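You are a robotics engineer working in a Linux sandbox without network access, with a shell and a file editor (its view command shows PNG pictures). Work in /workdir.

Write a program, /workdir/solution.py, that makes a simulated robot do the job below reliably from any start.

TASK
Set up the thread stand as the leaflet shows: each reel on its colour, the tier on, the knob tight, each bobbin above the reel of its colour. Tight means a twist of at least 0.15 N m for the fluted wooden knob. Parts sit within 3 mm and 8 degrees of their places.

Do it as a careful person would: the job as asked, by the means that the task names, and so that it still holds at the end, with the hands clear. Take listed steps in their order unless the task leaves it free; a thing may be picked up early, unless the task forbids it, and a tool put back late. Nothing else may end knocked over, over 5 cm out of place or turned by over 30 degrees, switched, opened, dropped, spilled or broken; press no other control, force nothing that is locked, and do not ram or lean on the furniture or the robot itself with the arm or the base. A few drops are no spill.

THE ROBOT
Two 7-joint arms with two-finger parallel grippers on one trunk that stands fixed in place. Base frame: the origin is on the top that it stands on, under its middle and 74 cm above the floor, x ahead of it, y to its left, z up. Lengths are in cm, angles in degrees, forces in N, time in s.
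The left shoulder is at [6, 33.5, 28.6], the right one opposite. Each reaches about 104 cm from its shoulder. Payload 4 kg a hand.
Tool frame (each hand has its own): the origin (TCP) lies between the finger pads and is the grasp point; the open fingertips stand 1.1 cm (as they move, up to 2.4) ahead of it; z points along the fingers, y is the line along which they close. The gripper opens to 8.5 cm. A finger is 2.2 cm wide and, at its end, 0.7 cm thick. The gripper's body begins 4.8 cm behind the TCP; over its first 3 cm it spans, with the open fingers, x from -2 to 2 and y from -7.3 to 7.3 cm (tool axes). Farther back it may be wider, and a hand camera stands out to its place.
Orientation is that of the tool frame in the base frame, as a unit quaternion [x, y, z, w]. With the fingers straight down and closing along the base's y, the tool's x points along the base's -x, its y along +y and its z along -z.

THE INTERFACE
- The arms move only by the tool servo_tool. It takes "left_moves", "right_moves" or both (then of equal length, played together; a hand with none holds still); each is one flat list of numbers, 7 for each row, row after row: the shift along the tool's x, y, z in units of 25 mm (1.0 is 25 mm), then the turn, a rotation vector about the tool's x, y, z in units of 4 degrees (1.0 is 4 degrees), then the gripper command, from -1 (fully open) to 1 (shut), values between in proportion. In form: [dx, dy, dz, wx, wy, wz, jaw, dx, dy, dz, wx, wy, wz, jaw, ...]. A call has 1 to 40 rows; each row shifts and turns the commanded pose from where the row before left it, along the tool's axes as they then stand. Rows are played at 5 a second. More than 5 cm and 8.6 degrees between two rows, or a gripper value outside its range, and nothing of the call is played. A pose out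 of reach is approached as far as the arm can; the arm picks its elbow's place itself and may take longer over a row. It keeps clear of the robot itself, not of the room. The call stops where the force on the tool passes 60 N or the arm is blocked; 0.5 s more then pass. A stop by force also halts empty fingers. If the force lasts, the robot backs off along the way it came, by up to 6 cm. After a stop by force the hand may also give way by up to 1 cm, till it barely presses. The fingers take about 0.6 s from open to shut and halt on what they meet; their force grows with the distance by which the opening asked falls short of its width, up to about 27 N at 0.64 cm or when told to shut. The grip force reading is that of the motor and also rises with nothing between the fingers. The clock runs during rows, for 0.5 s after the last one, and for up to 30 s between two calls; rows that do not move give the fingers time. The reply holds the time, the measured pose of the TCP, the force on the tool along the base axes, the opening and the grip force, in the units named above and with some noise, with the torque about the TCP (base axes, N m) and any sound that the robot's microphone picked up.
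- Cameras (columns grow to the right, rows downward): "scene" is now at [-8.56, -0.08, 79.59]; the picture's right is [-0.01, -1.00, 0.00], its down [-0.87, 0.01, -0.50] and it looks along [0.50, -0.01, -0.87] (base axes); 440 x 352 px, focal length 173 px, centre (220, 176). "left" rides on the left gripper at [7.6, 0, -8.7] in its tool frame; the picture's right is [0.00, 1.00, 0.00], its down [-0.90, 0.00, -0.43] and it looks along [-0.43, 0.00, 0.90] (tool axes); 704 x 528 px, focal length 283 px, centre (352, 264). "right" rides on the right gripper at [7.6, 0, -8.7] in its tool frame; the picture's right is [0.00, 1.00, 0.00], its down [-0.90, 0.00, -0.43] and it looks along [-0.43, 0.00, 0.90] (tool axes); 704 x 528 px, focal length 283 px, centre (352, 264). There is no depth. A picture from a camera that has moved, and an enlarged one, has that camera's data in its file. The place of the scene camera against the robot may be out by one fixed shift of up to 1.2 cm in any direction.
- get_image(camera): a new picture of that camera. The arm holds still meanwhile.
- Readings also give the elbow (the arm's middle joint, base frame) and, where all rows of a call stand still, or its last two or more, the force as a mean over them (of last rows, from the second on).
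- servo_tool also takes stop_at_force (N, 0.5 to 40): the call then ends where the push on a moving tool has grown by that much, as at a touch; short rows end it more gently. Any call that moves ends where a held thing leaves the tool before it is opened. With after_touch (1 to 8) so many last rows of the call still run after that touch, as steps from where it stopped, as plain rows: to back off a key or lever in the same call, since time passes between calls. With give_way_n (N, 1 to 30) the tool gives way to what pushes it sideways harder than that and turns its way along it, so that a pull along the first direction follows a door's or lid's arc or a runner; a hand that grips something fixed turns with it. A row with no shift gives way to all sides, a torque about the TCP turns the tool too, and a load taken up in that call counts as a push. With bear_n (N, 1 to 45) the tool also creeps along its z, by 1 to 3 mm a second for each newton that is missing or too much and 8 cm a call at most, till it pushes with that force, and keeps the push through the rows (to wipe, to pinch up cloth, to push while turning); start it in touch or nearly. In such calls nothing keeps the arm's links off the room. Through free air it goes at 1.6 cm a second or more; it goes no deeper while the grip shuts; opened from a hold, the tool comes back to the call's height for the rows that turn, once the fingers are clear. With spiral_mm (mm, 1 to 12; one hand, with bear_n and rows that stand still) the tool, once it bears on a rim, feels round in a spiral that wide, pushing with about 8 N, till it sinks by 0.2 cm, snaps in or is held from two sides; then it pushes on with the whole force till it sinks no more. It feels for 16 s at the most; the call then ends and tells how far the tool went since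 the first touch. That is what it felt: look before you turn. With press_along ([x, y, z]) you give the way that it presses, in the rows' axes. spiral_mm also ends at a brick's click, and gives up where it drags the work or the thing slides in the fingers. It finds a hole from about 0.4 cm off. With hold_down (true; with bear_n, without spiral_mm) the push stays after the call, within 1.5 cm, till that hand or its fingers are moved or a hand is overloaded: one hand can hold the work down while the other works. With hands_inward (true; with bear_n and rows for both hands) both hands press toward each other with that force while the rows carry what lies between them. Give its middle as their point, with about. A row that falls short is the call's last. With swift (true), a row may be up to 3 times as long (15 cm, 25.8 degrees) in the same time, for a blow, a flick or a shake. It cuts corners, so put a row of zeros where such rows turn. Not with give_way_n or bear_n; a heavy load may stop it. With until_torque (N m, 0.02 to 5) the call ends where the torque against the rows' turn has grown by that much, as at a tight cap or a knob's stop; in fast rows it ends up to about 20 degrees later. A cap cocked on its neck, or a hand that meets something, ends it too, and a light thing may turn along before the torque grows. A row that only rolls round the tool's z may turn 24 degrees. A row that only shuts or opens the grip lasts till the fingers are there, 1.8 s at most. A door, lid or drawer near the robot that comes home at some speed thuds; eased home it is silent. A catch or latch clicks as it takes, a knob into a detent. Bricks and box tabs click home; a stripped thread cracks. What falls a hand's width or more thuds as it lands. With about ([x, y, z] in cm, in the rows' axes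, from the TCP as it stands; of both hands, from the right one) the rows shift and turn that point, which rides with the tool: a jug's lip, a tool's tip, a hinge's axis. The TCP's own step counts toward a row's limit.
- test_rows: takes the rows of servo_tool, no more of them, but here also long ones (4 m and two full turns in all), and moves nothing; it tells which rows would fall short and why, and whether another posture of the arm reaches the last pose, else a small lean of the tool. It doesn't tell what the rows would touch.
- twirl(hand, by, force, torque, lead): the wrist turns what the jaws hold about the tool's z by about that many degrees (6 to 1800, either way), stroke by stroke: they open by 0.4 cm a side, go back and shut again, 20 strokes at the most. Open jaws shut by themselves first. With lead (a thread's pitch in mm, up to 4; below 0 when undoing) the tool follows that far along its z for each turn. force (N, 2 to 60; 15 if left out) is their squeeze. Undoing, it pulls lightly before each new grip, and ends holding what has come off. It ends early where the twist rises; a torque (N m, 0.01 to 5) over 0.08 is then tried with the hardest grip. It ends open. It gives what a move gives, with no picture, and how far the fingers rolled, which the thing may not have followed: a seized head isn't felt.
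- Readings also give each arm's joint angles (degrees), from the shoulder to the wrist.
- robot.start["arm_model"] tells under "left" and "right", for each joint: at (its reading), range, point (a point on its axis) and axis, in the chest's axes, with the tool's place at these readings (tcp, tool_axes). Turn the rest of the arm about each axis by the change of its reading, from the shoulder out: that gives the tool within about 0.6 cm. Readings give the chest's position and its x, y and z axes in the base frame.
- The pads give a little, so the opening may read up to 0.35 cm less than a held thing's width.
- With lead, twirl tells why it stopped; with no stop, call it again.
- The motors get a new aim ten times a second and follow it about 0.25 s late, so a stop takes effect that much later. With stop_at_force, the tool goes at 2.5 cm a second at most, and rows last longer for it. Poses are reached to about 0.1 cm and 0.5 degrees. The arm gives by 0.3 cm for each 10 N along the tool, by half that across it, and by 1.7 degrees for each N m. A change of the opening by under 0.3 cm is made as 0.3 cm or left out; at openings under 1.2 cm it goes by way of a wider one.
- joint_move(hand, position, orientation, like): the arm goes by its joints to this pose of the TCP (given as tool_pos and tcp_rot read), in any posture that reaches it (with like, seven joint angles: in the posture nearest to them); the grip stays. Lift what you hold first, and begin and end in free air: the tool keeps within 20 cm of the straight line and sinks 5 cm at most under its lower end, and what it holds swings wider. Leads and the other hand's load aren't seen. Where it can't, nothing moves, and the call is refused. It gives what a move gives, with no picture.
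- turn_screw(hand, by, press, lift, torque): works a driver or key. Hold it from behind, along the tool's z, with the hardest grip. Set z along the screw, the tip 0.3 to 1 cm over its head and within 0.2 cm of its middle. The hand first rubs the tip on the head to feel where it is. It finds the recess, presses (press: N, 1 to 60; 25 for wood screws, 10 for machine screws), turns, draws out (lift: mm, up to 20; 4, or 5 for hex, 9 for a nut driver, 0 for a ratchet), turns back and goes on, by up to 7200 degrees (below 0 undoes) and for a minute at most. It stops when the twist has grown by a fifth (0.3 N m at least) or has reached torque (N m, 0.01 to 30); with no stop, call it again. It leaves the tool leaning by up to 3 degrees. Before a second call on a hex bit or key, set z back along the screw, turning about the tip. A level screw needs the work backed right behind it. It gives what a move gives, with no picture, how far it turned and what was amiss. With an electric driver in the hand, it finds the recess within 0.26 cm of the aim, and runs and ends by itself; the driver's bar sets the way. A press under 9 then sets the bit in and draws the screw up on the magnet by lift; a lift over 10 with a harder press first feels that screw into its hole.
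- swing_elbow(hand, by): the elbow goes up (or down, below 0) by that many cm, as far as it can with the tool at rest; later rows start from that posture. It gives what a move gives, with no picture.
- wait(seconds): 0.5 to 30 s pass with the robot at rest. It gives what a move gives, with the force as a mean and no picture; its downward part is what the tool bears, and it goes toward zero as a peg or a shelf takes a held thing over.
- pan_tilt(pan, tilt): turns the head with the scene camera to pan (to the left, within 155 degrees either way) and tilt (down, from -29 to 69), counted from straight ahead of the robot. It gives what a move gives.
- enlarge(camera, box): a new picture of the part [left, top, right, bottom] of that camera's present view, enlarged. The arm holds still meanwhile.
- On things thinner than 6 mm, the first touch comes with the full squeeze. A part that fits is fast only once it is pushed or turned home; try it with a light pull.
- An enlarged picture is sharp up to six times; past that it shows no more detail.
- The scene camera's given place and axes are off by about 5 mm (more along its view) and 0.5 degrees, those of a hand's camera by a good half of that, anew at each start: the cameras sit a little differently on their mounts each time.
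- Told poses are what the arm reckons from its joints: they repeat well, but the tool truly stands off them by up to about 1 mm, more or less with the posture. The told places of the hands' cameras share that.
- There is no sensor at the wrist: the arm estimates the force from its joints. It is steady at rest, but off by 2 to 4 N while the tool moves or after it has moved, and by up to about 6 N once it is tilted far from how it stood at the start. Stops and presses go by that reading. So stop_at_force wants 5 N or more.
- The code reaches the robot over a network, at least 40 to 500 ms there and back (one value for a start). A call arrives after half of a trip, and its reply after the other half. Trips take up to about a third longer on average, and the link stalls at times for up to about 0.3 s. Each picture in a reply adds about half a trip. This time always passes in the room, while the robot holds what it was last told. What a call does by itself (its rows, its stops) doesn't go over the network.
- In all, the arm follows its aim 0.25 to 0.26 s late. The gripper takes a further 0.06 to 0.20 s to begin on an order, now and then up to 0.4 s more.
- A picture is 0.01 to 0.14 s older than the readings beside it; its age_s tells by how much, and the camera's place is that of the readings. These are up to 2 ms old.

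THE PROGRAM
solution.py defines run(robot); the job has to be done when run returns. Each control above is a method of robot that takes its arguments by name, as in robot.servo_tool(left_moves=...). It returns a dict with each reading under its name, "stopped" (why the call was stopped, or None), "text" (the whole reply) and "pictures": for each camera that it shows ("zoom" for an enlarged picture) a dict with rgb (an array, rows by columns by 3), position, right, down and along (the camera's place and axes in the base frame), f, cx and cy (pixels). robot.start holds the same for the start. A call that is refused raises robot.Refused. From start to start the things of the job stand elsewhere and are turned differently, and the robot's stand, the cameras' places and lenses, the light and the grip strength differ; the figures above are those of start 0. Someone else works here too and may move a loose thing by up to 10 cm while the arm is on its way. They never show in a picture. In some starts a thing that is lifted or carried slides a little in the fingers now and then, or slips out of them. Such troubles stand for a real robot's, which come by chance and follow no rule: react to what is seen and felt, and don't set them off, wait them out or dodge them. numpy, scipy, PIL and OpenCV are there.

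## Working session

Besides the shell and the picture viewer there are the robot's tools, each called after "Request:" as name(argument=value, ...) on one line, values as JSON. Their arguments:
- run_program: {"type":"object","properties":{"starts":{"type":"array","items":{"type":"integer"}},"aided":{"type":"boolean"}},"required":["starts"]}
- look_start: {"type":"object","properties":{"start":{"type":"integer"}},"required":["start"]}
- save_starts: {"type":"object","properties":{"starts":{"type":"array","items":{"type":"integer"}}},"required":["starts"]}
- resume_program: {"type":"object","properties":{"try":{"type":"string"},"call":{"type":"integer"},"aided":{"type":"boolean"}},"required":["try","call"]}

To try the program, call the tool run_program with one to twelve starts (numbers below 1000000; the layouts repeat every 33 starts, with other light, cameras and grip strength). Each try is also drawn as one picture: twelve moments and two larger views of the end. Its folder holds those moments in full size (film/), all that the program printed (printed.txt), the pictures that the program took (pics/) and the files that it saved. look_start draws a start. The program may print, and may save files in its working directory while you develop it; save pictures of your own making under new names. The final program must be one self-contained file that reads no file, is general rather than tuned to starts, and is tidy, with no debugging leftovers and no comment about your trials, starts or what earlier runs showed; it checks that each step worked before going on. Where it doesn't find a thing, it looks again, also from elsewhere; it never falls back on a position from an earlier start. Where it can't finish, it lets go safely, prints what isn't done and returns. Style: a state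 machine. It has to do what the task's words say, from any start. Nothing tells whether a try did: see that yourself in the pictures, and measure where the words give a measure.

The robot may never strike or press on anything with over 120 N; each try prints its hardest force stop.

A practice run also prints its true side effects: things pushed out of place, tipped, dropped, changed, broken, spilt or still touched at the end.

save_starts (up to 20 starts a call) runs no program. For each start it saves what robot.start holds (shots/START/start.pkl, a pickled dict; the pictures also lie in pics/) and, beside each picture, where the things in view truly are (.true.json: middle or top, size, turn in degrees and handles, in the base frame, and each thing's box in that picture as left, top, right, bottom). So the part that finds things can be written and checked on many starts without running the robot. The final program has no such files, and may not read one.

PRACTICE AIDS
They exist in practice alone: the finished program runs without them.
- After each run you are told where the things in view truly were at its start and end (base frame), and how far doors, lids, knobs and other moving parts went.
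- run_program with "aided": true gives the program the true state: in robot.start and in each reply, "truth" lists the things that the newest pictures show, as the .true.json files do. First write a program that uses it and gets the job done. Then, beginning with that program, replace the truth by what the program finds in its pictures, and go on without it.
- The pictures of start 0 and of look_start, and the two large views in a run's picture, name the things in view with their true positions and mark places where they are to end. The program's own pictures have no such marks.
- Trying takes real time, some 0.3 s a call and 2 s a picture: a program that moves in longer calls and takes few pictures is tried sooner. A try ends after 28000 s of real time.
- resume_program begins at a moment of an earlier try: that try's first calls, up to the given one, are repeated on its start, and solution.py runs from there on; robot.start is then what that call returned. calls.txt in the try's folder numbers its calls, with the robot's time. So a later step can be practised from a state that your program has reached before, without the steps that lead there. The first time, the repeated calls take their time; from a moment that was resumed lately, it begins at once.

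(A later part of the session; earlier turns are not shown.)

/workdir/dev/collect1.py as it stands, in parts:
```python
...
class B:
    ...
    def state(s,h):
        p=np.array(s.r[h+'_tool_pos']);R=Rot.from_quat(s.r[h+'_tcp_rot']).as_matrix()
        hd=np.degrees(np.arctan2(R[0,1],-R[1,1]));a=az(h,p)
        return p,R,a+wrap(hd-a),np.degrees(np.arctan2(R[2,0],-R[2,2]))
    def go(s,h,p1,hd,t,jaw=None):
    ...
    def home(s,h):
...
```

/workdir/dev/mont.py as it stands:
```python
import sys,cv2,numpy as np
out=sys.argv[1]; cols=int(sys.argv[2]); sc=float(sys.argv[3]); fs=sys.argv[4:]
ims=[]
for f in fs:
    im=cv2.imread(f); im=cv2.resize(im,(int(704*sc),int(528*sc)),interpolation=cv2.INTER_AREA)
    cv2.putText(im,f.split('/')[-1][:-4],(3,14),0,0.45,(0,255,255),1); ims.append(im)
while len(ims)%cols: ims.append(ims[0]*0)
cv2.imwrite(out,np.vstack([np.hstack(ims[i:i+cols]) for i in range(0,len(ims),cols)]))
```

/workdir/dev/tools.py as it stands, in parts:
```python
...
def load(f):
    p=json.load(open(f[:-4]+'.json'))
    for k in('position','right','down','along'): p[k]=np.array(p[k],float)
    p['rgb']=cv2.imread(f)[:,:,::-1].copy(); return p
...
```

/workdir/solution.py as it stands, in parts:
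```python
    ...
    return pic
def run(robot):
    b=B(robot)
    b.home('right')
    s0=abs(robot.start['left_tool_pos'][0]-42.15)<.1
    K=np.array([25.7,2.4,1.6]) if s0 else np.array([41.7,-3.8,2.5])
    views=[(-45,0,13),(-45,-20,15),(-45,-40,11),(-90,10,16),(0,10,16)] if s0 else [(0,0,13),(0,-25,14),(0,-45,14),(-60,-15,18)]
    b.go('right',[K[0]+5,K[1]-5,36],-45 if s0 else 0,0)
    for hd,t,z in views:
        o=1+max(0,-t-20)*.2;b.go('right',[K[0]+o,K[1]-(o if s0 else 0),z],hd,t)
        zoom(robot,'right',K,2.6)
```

View /workdir/v/scenes0.png

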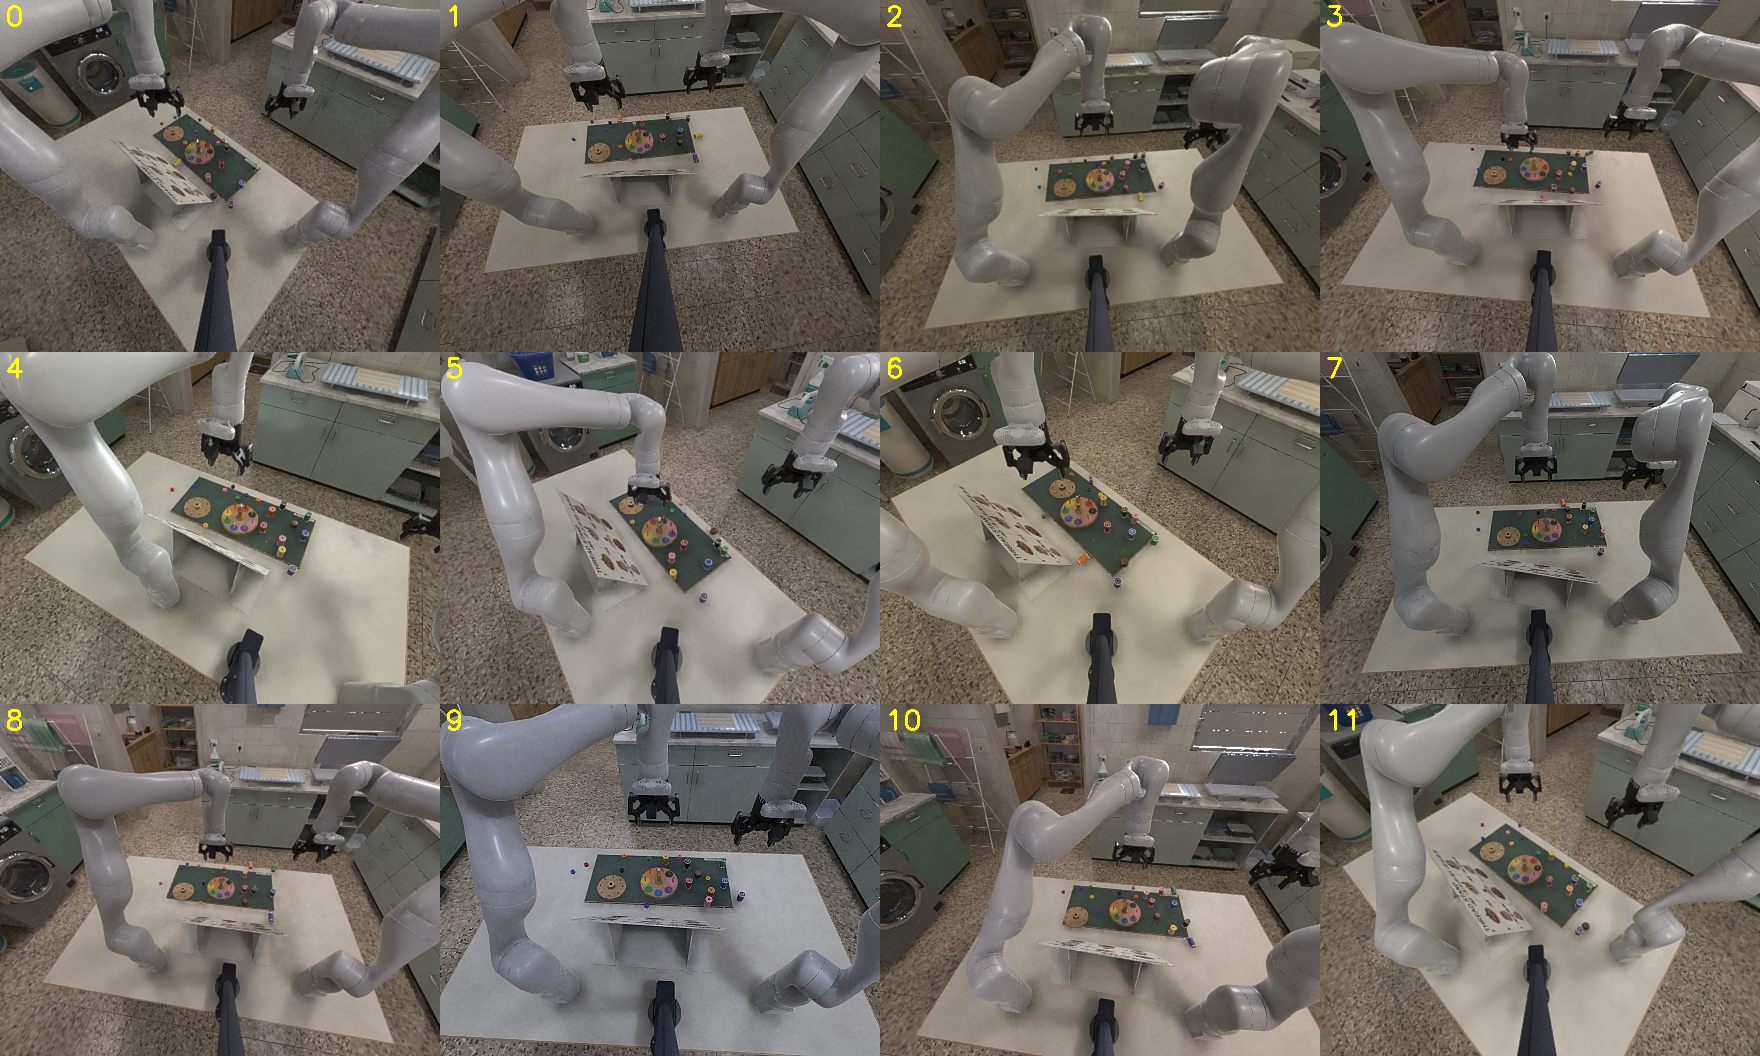

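```bash
cd /workdir; python - <<'E'
import pickle
s=pickle.load(open('shots/0/start.pkl','rb'))
print(s.keys())
print(s['arm_model']['right'])
E
cp dev/collect1.py solution.py
python - <<'E'
s=open('/workdir/solution.py').read()
s=s[:s.index('def run(robot)')] if 'def run(robot)' in s else s
s+='''
def run(robot):
    b=B(robot);h='right'
    b.home(h)
    b.go(h,[40,-38,10],0,0,jaw=0.4)
    def step(d,**k):
        p,R,_,_=b.state(h)
        rows=list(R.T@np.array(d)/2.5)+[0,0,0,b.jaw[h]]+[0]*6+[b.jaw[h]]
        b.r=robot.servo_tool(right_moves=[float(x) for x in rows],**k)
        return np.array(b.r[h+'_tool_pos'])
    p0=step([0,0,0]);print('rest',p0,step([0,0,0])-p0,step([0,0,0])-p0)
    for ax in(0,1):
        c=np.zeros(3);p0=step([0,0,0]);o=[]
        for d in [.02]*6+[-.02]*8+[.05,.05,-.1,.2,-.2,.5,-.5,.03]:
            v=np.zeros(3);v[ax]=d;c+=v;p=step(v)-p0;o.append((round(c[ax],2),np.round(p,2).tolist()))
        print('axis',ax,o)
    p0=step([0,0,0]);o=[]
    for i in range(10): o.append(np.round(step([0,0,-.5])-p0,2).tolist())
    print('down',o)
    for jaw in(1,0.4,0,-0.4):
        b.go(h,[40,-38,4],0,0,jaw=jaw);step([0,0,0]);step([0,0,0])
        f0=b.r[h+'_force']
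        rows=[0,0,.04,0,0,0,jaw]*30
        b.r=robot.servo_tool(right_moves=[float(x) for x in rows],stop_at_force=6)
        print('touch',jaw,b.r[h+'_gripper_width'],b.r[h+'_tool_pos'],f0,b.r[h+'_force'],b.r['stopped'])
        if jaw==1: print(b.r['text'])
        print(' rest',step([0,0,0]),b.r[h+'_force'],step([0,0,1]),b.r[h+'_force'])
    b.go(h,[40,-38,4],0,0,jaw=.4)
    b.r=robot.servo_tool(right_moves=[0,0,.2,0,0,0,.4]*6,stop_at_force=6)
    print('fast',b.r[h+'_tool_pos'],b.r[h+'_force'],b.r['stopped'])
    b.go(h,[40,-38,14],0,0)
'''
open('/workdir/solution.py','w').write(s)
E
```

```text
dict_keys(['stopped', 'text', 'time_s', 'left_tool_pos', 'left_tcp_rot', 'left_force', 'left_torque', 'left_gripper_width', 'left_finger_force', 'left_joint angles', 'left_elbow', 'right_tool_pos', 'right_tcp_rot', 'right_force', 'right_torque', 'right_gripper_width', 'right_finger_force', 'right_joint angles', 'right_elbow', 'chest position', 'chest axes', 'head pan, tilt', 'pictures', 'arm_model'])
{'at': [-32.77, 31.06, -69.24, 86.08, 29.08, 82.82, 142.7], 'range': [[-175.0, 175.0], [-126.0, 126.0], [-175.0, 175.0], [2.0, 145.0], [-175.0, 175.0], [-117.0, 117.0], [-175.0, 175.0]], 'point': [[6.0, -33.0, -12.83], [5.71, -33.45, 0.0], [14.49, -39.86, 18.03], [23.31, -45.27, 36.36], [39.46, -32.28, 34.08], [47.81, -25.89, 32.77], [47.81, -25.87, 16.02]], 'axis': [[0.0, 0.0, 1.0], [0.5413, 0.8408, 0.0], [-0.4338, 0.2793, -0.8566], [-0.4816, 0.7317, 0.4824], [-0.7894, -0.6012, 0.1239], [-0.6059, 0.7956, 0.0001], [-0.0008, -0.0007, 1.0]], 'slides': [False, False, False, False, False, False, False], 'tcp': [47.82, -25.86, 1.82], 'tool_axes': [[-1.0, 0.0002, -0.0008], [0.0002, 1.0, 0.0007], [0.0008, 0.0007, -1.0]]}
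```

Request:
run_program(starts=[0])

```text
start 0: the program ran to its end; ended at 122 s after 90 calls; force stops 0; side effects: none; picture: runs/010_start0/film.png
truly, at the start (base frame, cm): thread stand base middle [51.8, 10.5, 6.8], turned 45.0 degrees; bobbin tier middle [66.7, 26.9, 2.4], turned -133.0 degrees; red cotton reel middle [42.9, -1.9, 3.3], turned 45.0 degrees; red wound bobbin middle [76.2, 35.8, 0.6], turned 47.0 degrees; orange cotton reel middle [67.7, 3.2, 3.3], turned -23.0 degrees; orange wound bobbin middle [59.0, 19.1, 1.7], turned 87.0 degrees; yellow cotton reel middle [45.4, 22.3, 1.3], turned -130.0 degrees; yellow wound bobbin middle [61.0, -3.2, 1.7], turned 153.0 degrees; green cotton reel middle [40.8, -19.0, 3.3], turned 149.0 degrees; green wound bobbin middle [74.4, 16.2, 1.7], turned 147.0 degrees; blue cotton reel middle [30.5, -11.6, 3.3], turned 36.0 degrees; blue wound bobbin middle [81.8, 28.0, 0.6], turned -18.0 degrees; purple cotton reel middle [20.6, -5.9, 2.2], turned -24.0 degrees; purple wound bobbin middle [68.1, 13.5, 1.7], turned -106.0 degrees; pink cotton reel middle [34.7, 5.0, 3.3], turned 101.0 degrees; pink wound bobbin middle [59.0, -0.2, 1.7], turned -136.0 degrees
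truly, at the end (base frame, cm): thread stand base middle [51.8, 10.5, 6.8], turned 45.0 degrees; bobbin tier middle [66.7, 26.9, 2.4], turned -133.0 degrees; red cotton reel middle [42.9, -1.9, 3.3], turned 45.0 degrees; red wound bobbin middle [76.2, 35.8, 0.6], turned 47.0 degrees; orange cotton reel middle [67.7, 3.2, 3.3], turned -23.0 degrees; orange wound bobbin middle [59.0, 19.1, 1.7], turned 87.0 degrees; yellow cotton reel middle [45.4, 22.3, 1.3], turned -130.0 degrees; yellow wound bobbin middle [61.0, -3.2, 1.7], turned 153.0 degrees; green cotton reel middle [40.8, -19.0, 3.3], turned 149.0 degrees; green wound bobbin middle [74.4, 16.2, 1.7], turned 147.0 degrees; blue cotton reel middle [30.5, -11.6, 3.3], turned 36.0 degrees; blue wound bobbin middle [81.8, 28.0, 0.6], turned -18.0 degrees; purple cotton reel middle [20.6, -5.9, 2.2], turned -24.0 degrees; purple wound bobbin middle [68.1, 13.5, 1.7], turned -106.0 degrees; pink cotton reel middle [34.7, 5.0, 3.3], turned 101.0 degrees; pink wound bobbin middle [59.0, -0.2, 1.7], turned -136.0 degrees
wn [[0.01, 0.11, -0.46], [-0.06, 0.07, -1.01], [0.0, 0.05, -1.44], [-0.02, 0.06, -1.98], [-0.03, 0.07, -2.47], [-0.07, 0.04, -2.97], [-0.04, 0.05, -3.51], [-0.06, 0.06, -3.99], [0.01, 0.04, -4.5], [-0.07, 0.04, -4.93]]
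go right [ 40. -38.   4.] 0 0 err [ 0.05  0.07 -0.07] -0.1 -0.0 None [-11.4, 32.7, -3.7, 125.3, 4.9, 22.1, 3.6] [28.19, -38.01, 64.0]
touch 1 0.0 [40.03, -37.93, 0.98] [-1.4, -1.2, 0.8] [1.4, -2.2, 0.4] None
time_s: 81.1
left_tool_pos: [42.15, 18.48, 36.99]
left_tcp_rot: [0.0, 1.0, 0.0, -0.001]
left_force: [0.0, 0.0, -0.2]
left_torque: [-0.02, -0.02, 0.0]
left_gripper_width: 8.51
left_finger_force: 0.0
left_joint angles: [-3.3, 12.9, -32.4, 82.4, 6.9, 86.8, 151.2]
left_elbow: [15.01, 34.2, 69.69]
right_tool_pos: [40.03, -37.93, 0.98]
right_tcp_rot: [1.0, -0.001, 0.0, -0.002]
right_force: [1.4, -2.2, 0.4]
right_torque: [0.43, 0.13, 0.05]
right_gripper_width: 0.0
right_finger_force: 21.6
right_joint angles: [-10.7, 37.4, -2.8, 126.1, 5.3, 16.7, 3.3]
right_elbow: [30.99, -38.22, 62.0]
right joints allow a turn about the tool's z of: [250.0, -240.0]
chest position: [0.01, 0.0, 28.6]
chest axes: [[1.0, 0.0, 0.0], [0.0, 1.0, 0.0], [0.0, 0.0, 1.0]]
head pan, tilt: [-0.6, 60.0]
 rest [ 40.05 -37.93   1.  ] [1.4, -2.3, 0.4] [ 40.02 -38.01   1.94] [-0.7, -1.5, -0.3]
go right [ 40. -38.   4.] 0 0 err [-0.05  0.05  0.05] -0.1 -0.1 None [-10.4, 32.5, -3.0, 125.5, 5.1, 22.2, 3.1] [28.11, -37.59, 64.1]
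touch 0.4 2.61 [40.03, -37.98, 1.05] [0.1, -2.7, -1.5] [0.5, -2.3, -0.7] None
 rest [ 40.01 -37.98   1.05] [0.4, -2.3, -0.7] [ 40.01 -37.99   2.02] [-0.6, -1.3, 0.2]
go right [ 40. -38.   4.] 0 0 err [ 0.04  0.   -0.03] 0.3 -0.1 None [-11.5, 32.7, -3.8, 125.3, 5.0, 22.3, 4.1] [28.11, -38.1, 63.98]
touch 0 4.29 [40.0, -37.94, 1.06] [1.0, -0.8, -1.3] [2.1, -2.2, 0.3] None
 rest [ 40.02 -37.95   1.08] [2.1, -2.2, 0.2] [ 39.96 -37.93   2.01] [0.8, -0.7, 0.3]
go right [ 40. -38.   4.] 0 0 err [ 0.02 -0.04  0.01] -0.1 -0.0 None [-11.6, 32.7, -3.7, 125.3, 4.8, 22.3, 3.9] [28.1, -38.07, 63.99]
touch -0.4 6.01 [40.04, -38.04, 1.01] [0.2, -1.6, -0.6] [1.6, -1.5, -0.2] None
 rest [ 40.06 -38.04   1.04] [1.5, -1.5, -0.2] [ 40.   -38.04   1.99] [-0.1, -2.0, -1.1]
go right [ 40. -38.   4.] 0 0 err [ 0.03 -0.01  0.03] -0.1 0.0 None [-10.4, 32.6, -2.9, 125.4, 5.0, 22.2, 3.3] [28.09, -37.63, 64.1]
fast [40.02, -38.01, 0.96] [0.5, -1.9, 1.0] None
go right [ 40. -38.  14.] 0 0 err [-0.05 -0.04  0.05] 0.0 0.1 None [-13.2, 18.8, -5.6, 119.7, 2.5, 41.6, 6.0] [19.0, -36.6, 68.41]
```

```bash
cd /workdir; head -6 runs/010_start0/printed.txt; sed -i 's/\[40,-38,/[45,-42,/g' solution.py
```

```text
home right 9.3 [42.03, -47.97, 39.99] [-24.8, 10.3, -2.7, 77.9, 0.7, 91.5, 0.3] None
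go right [ 40. -38.  10.] 0 0 err [-0.1   0.15  0.03] -0.1 -0.0 None [-12.7, 23.8, -5.4, 122.6, 3.6, 33.8, 4.6] [22.38, -37.21, 67.11]
rest [ 39.91 -37.88  10.06] [-0.01  0.    0.  ] [-0.01  0.    0.  ]
axis 0 [(np.float64(0.02), [0.0, 0.0, 0.0]), (np.float64(0.04), [0.12, 0.0, -0.02]), (np.float64(0.06), [0.11, 0.0, -0.01]), (np.float64(0.08), [0.11, 0.0, -0.01]), (np.float64(0.1), [0.12, 0.0, -0.01]), (np.float64(0.12), [0.12, 0.0, -0.01]), (np.float64(0.1), [0.12, 0.0, -0.01]), (np.float64(0.08), [0.11, 0.0, -0.01]), (np.float64(0.06), [0.11, 0.0, -0.01]), (np.float64(0.04), [0.11, 0.0, -0.01]), (np.float64(0.02), [0.11, 0.0, -0.01]), (np.float64(-0.0), [0.01, 0.0, 0.01]), (np.float64(-0.02), [0.02, 0.0, 0.0]), (np.float64(-0.04), [0.01, 0.0, 0.0]), (np.float64(0.01), [0.02, 0.0, 0.0]), (np.float64(0.06), [0.13, 0.0, 0.0]), (np.float64(-0.04), [0.03, -0.01, -0.02]), (np.float64(0.16), [0.2, -0.01, 0.01]), (np.float64(-0.04), [-0.02, 0.0, -0.02]), (np.float64(0.46), [0.42, 0.02, 0.01]), (np.float64(-0.04), [0.0, 0.01, -0.01]), (np.float64(-0.01), [0.0, 0.01, -0.02])]
axis 1 [(np.float64(0.02), [0.0, 0.0, 0.0]), (np.float64(0.04), [0.0, 0.0, -0.01]), (np.float64(0.06), [0.0, 0.0, 0.0]), (np.float64(0.08), [0.0, 0.0, 0.0]), (np.float64(0.1), [0.02, 0.11, -0.02]), (np.float64(0.12), [0.03, 0.1, -0.02]), (np.float64(0.1), [0.03, 0.1, -0.02]), (np.float64(0.08), [0.03, 0.1, -0.02]), (np.float64(0.06), [0.04, 0.0, -0.01]), (np.float64(0.04), [0.04, 0.0, -0.01]), (np.float64(0.02), [0.04, 0.0, -0.01]), (np.float64(-0.0), [0.04, 0.0, -0.01]), (np.float64(-0.02), [0.04, 0.0, -0.01]), (np.float64(-0.04), [0.01, -0.13, -0.02]), (np.float64(0.01), [0.03, 0.01, -0.01]), (np.float64(0.06), [0.03, 0.0, -0.01]), (np.float64(-0.04), [0.02, -0.11, -0.03]), (np.float64(0.16), [0.01, 0.11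, -0.03]), (np.float64(-0.04), [0.02, -0.04, -0.03]), (np.float64(0.46), [0.04, 0.44, -0.05]), (np.float64(-0.04), [0.04, -0.1, -0.04]), (np.float64(-0.01), [0.04, -0.08, -0.04])]
down [[0.01, 0.11, -0.46], [-0.06, 0.07, -1.01], [0.0, 0.05, -1.44], [-0.02, 0.06, -1.98], [-0.03, 0.07, -2.47], [-0.07, 0.04, -2.97], [-0.04, 0.05, -3.51], [-0.06, 0.06, -3.99], [0.01, 0.04, -4.5], [-0.07, 0.04, -4.93]]
```

Request:
run_program(starts=[1])

```text
start 1: the program ran to its end; ended at 122 s after 90 calls; force stops 0; side effects: none; picture: runs/011_start1/film.png
truly, at the start (base frame, cm): thread stand base middle [49.2, 4.0, 6.8], turned 90.0 degrees; bobbin tier middle [44.8, 26.9, 2.4], turned -53.0 degrees; red cotton reel middle [49.2, -9.5, 3.3], turned -75.0 degrees; red wound bobbin middle [68.8, 32.5, 0.6], turned 92.0 degrees; orange cotton reel middle [68.0, 15.3, 1.3], turned -89.0 degrees; orange wound bobbin middle [46.9, 14.8, 1.7], turned -4.0 degrees; yellow cotton reel middle [49.9, -31.0, 1.3], turned 12.0 degrees; yellow wound bobbin middle [63.1, 6.1, 1.7], turned 28.0 degrees; green cotton reel middle [61.6, -26.7, 3.3], turned -162.0 degrees; green wound bobbin middle [63.0, -5.0, 1.7], turned -27.0 degrees; blue cotton reel middle [52.2, -19.9, 3.3], turned 41.0 degrees; blue wound bobbin middle [56.4, 42.5, 0.6], turned -2.0 degrees; purple cotton reel middle [35.0, -26.1, 1.3], turned 93.0 degrees; purple wound bobbin middle [60.4, 23.5, 1.7], turned -32.0 degrees; pink cotton reel middle [62.7, 1.4, 3.3], turned 77.0 degrees; pink wound bobbin middle [37.9, 9.9, 1.1], turned 48.0 degrees
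truly, at the end (base frame, cm): thread stand base middle [49.2, 4.0, 6.8], turned 90.0 degrees; bobbin tier middle [44.8, 26.9, 2.4], turned -53.0 degrees; red cotton reel middle [49.2, -9.5, 3.3], turned -75.0 degrees; red wound bobbin middle [68.8, 32.5, 0.6], turned 92.0 degrees; orange cotton reel middle [68.0, 15.3, 1.3], turned -89.0 degrees; orange wound bobbin middle [46.9, 14.8, 1.7], turned -4.0 degrees; yellow cotton reel middle [49.9, -31.0, 1.3], turned 12.0 degrees; yellow wound bobbin middle [63.1, 6.1, 1.7], turned 28.0 degrees; green cotton reel middle [61.6, -26.7, 3.3], turned -162.0 degrees; green wound bobbin middle [63.0, -5.0, 1.7], turned -27.0 degrees; blue cotton reel middle [52.2, -19.9, 3.3], turned 41.0 degrees; blue wound bobbin middle [56.4, 42.5, 0.6], turned -2.0 degrees; purple cotton reel middle [35.0, -26.1, 1.3], turned 93.0 degrees; purple wound bobbin middle [60.4, 23.5, 1.7], turned -32.0 degrees; pink cotton reel middle [62.7, 1.4, 3.3], turned 77.0 degrees; pink wound bobbin middle [37.9, 9.9, 1.1], turned 48.0 degrees
t: [1.0, 0.001, -0.002, 0.0]
right_force: [0.4, 1.4, 0.9]
right_torque: [-0.25, 0.06, -0.05]
right_gripper_width: 0.0
right_finger_force: 22.8
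right_joint angles: [-15.5, 38.6, -3.3, 114.9, 4.7, 26.7, 8.8]
right_elbow: [31.1, -40.51, 61.5]
right joints allow a turn about the tool's z of: [250.0, -220.0]
chest position: [0.0, 0.01, 28.55]
chest axes: [[1.0, 0.0, 0.0], [0.0, 1.0, 0.0], [0.0, 0.0, 1.0]]
head pan, tilt: [-6.7, 65.4]
stopped in row 19 (right hand): the force on the tool changed by as much as was asked; the commanded pose now lies on the row's line, as far along as the tool got
 rest [ 45.05 -42.06   2.42] [0.5, 1.5, 0.7] [ 45.03 -42.05   3.41] [1.0, 0.7, -1.0]
go right [ 45. -42.   4.] 0 0 err [0.02 0.05 0.02] 0.1 -0.2 None [-15.5, 36.5, -3.5, 114.6, 4.5, 29.2, 8.8] [29.91, -40.2, 62.4]
touch 0.4 2.6 [45.04, -41.94, 2.41] [-0.9, 0.9, -0.9] [0.3, 1.1, 0.3] stopped in row 18 (right hand): the force on the tool changed by as much as was asked; the commanded pose now lies on the row's line, as far along as the tool got
 rest [ 45.07 -41.95   2.41] [0.3, 1.0, 0.3] [ 45.01 -41.95   3.38] [0.9, 0.8, 0.8]
go right [ 45. -42.   4.] 0 0 err [ 0.   -0.06 -0.01] 0.1 0.3 None [-15.8, 36.3, -3.6, 115.2, 4.5, 28.3, 9.0] [29.81, -40.3, 62.49]
touch 0 4.28 [44.98, -42.06, 2.23] [-0.5, 0.2, 0.7] [-1.8, 1.2, 1.4] stopped in row 22 (right hand): the force on the tool changed by as much as was asked; the commanded pose now lies on the row's line, as far along as the tool got
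 rest [ 44.99 -42.06   2.24] [-1.7, 1.3, 1.1] [ 44.95 -42.06   3.22] [-0.4, 0.1, -0.2]
go right [ 45. -42.   4.] 0 0 err [ 0.03  0.05 -0.01] -0.3 -0.2 None [-15.5, 36.5, -3.4, 114.6, 4.3, 29.2, 8.6] [30.01, -40.19, 62.4]
touch -0.4 6.0 [45.05, -41.97, 1.92] [0.3, 1.6, -0.2] [0.6, 1.4, 0.6] stopped in row 24 (right hand): the force on the tool changed by as much as was asked; the commanded pose now lies on the row's line, as far along as the tool got
 rest [ 45.07 -41.97   1.92] [0.7, 1.5, 0.3] [ 45.02 -41.95   2.94] [0.0, 0.4, -1.6]
go right [ 45. -42.   4.] 0 0 err [ 0.   -0.07 -0.05] 0.2 0.2 None [-15.8, 36.4, -3.6, 115.1, 4.5, 28.4, 9.2] [29.89, -40.28, 62.49]
fast [45.03, -42.07, 2.4] [-1.1, 1.3, 2.2] stopped in row 5 (right hand): the force on the tool changed by as much as was asked; the commanded pose now lies on the row's line, as far along as the tool got
go right [ 45. -42.  14.] 0 0 err [0.01 0.03 0.06] -0.3 -0.0 None [-17.3, 24.7, -5.2, 109.4, 2.5, 46.1, 10.5] [22.6, -38.71, 66.79]
```

```bash
cd /workdir; ls runs/005_start0/pics/*_zoom.png | wc -l; python dev/mont.py v/a.png 4 0.62 runs/005_start0/pics/*_zoom.png; cat dev/base.py
```

```text
13
import numpy as np, cv2, pickle, time
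from scipy.spatial.transform import Rotation as Rot

def pose(r,h):
    return np.array(r[h+'_tool_pos'],float), Rot.from_quat(r[h+'_tcp_rot']).as_matrix()
def down(yaw):
    return Rot.from_euler('z',yaw,degrees=True).as_matrix()@np.diag([-1.,1,-1])
def rows_to(p0,R0,p1,R1,jaw,step=3.0,turn=8.0):
    rv=Rot.from_matrix(R0.T@R1).as_rotvec()
    n=int(max(1,np.ceil(np.linalg.norm(p1-p0)/step),np.ceil(np.degrees(np.linalg.norm(rv))/turn)))
    out=[];R=R0
    for i in range(n):
        out.append(list(R.T@(p1-p0)/n/2.5)+list(np.degrees(rv)/n/4)+[jaw])
        R=R@Rot.from_rotvec(rv/n).as_matrix()
    return out
class B:
    def __init__(s,robot): s.robot=robot; s.r=robot.start; s.jaw={'left':-1,'right':-1}
    def go(s,h,p,R,jaw=None,**k):
        if jaw is not None: s.jaw[h]=jaw
        p0,R0=pose(s.r,h)
        rows=rows_to(p0,R0,np.array(p,float),R,s.jaw[h],k.pop('step',3.0))
        for i in range(0,len(rows),40):
            s.r=s.robot.servo_tool(**{h+'_moves':[float(x) for r in rows[i:i+40] for x in r]},**k)
        p2,R2=pose(s.r,h)
        print('go',h,np.round(p,2),'err',np.round(p2-p,2),np.round(np.degrees(Rot.from_matrix(R.T@R2).as_rotvec()),2),s.r['stopped'],s.r['time_s'],list(s.r.get('pictures',{})),s.r[h+'_joint angles'])
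        return s.r
def look_R(cam_pos,target,up):
    z=np.array(target,float)-cam_pos; z/=np.linalg.norm(z)
    d=-np.array(up,float); d-=z*(d@z); d/=np.linalg.norm(d)
    r=np.cross(d,z)
    C=np.array([r,d,z]).T
    Ct=np.array([[0,1,0],[-0.9026,0,-0.4305],[-0.4305,0,0.9026]]).T
    R=C@Ct.T
    u,_,v=np.linalg.svd(R);R=u@v
    return cam_pos-R@np.array([7.6,0,-8.7]),R
```

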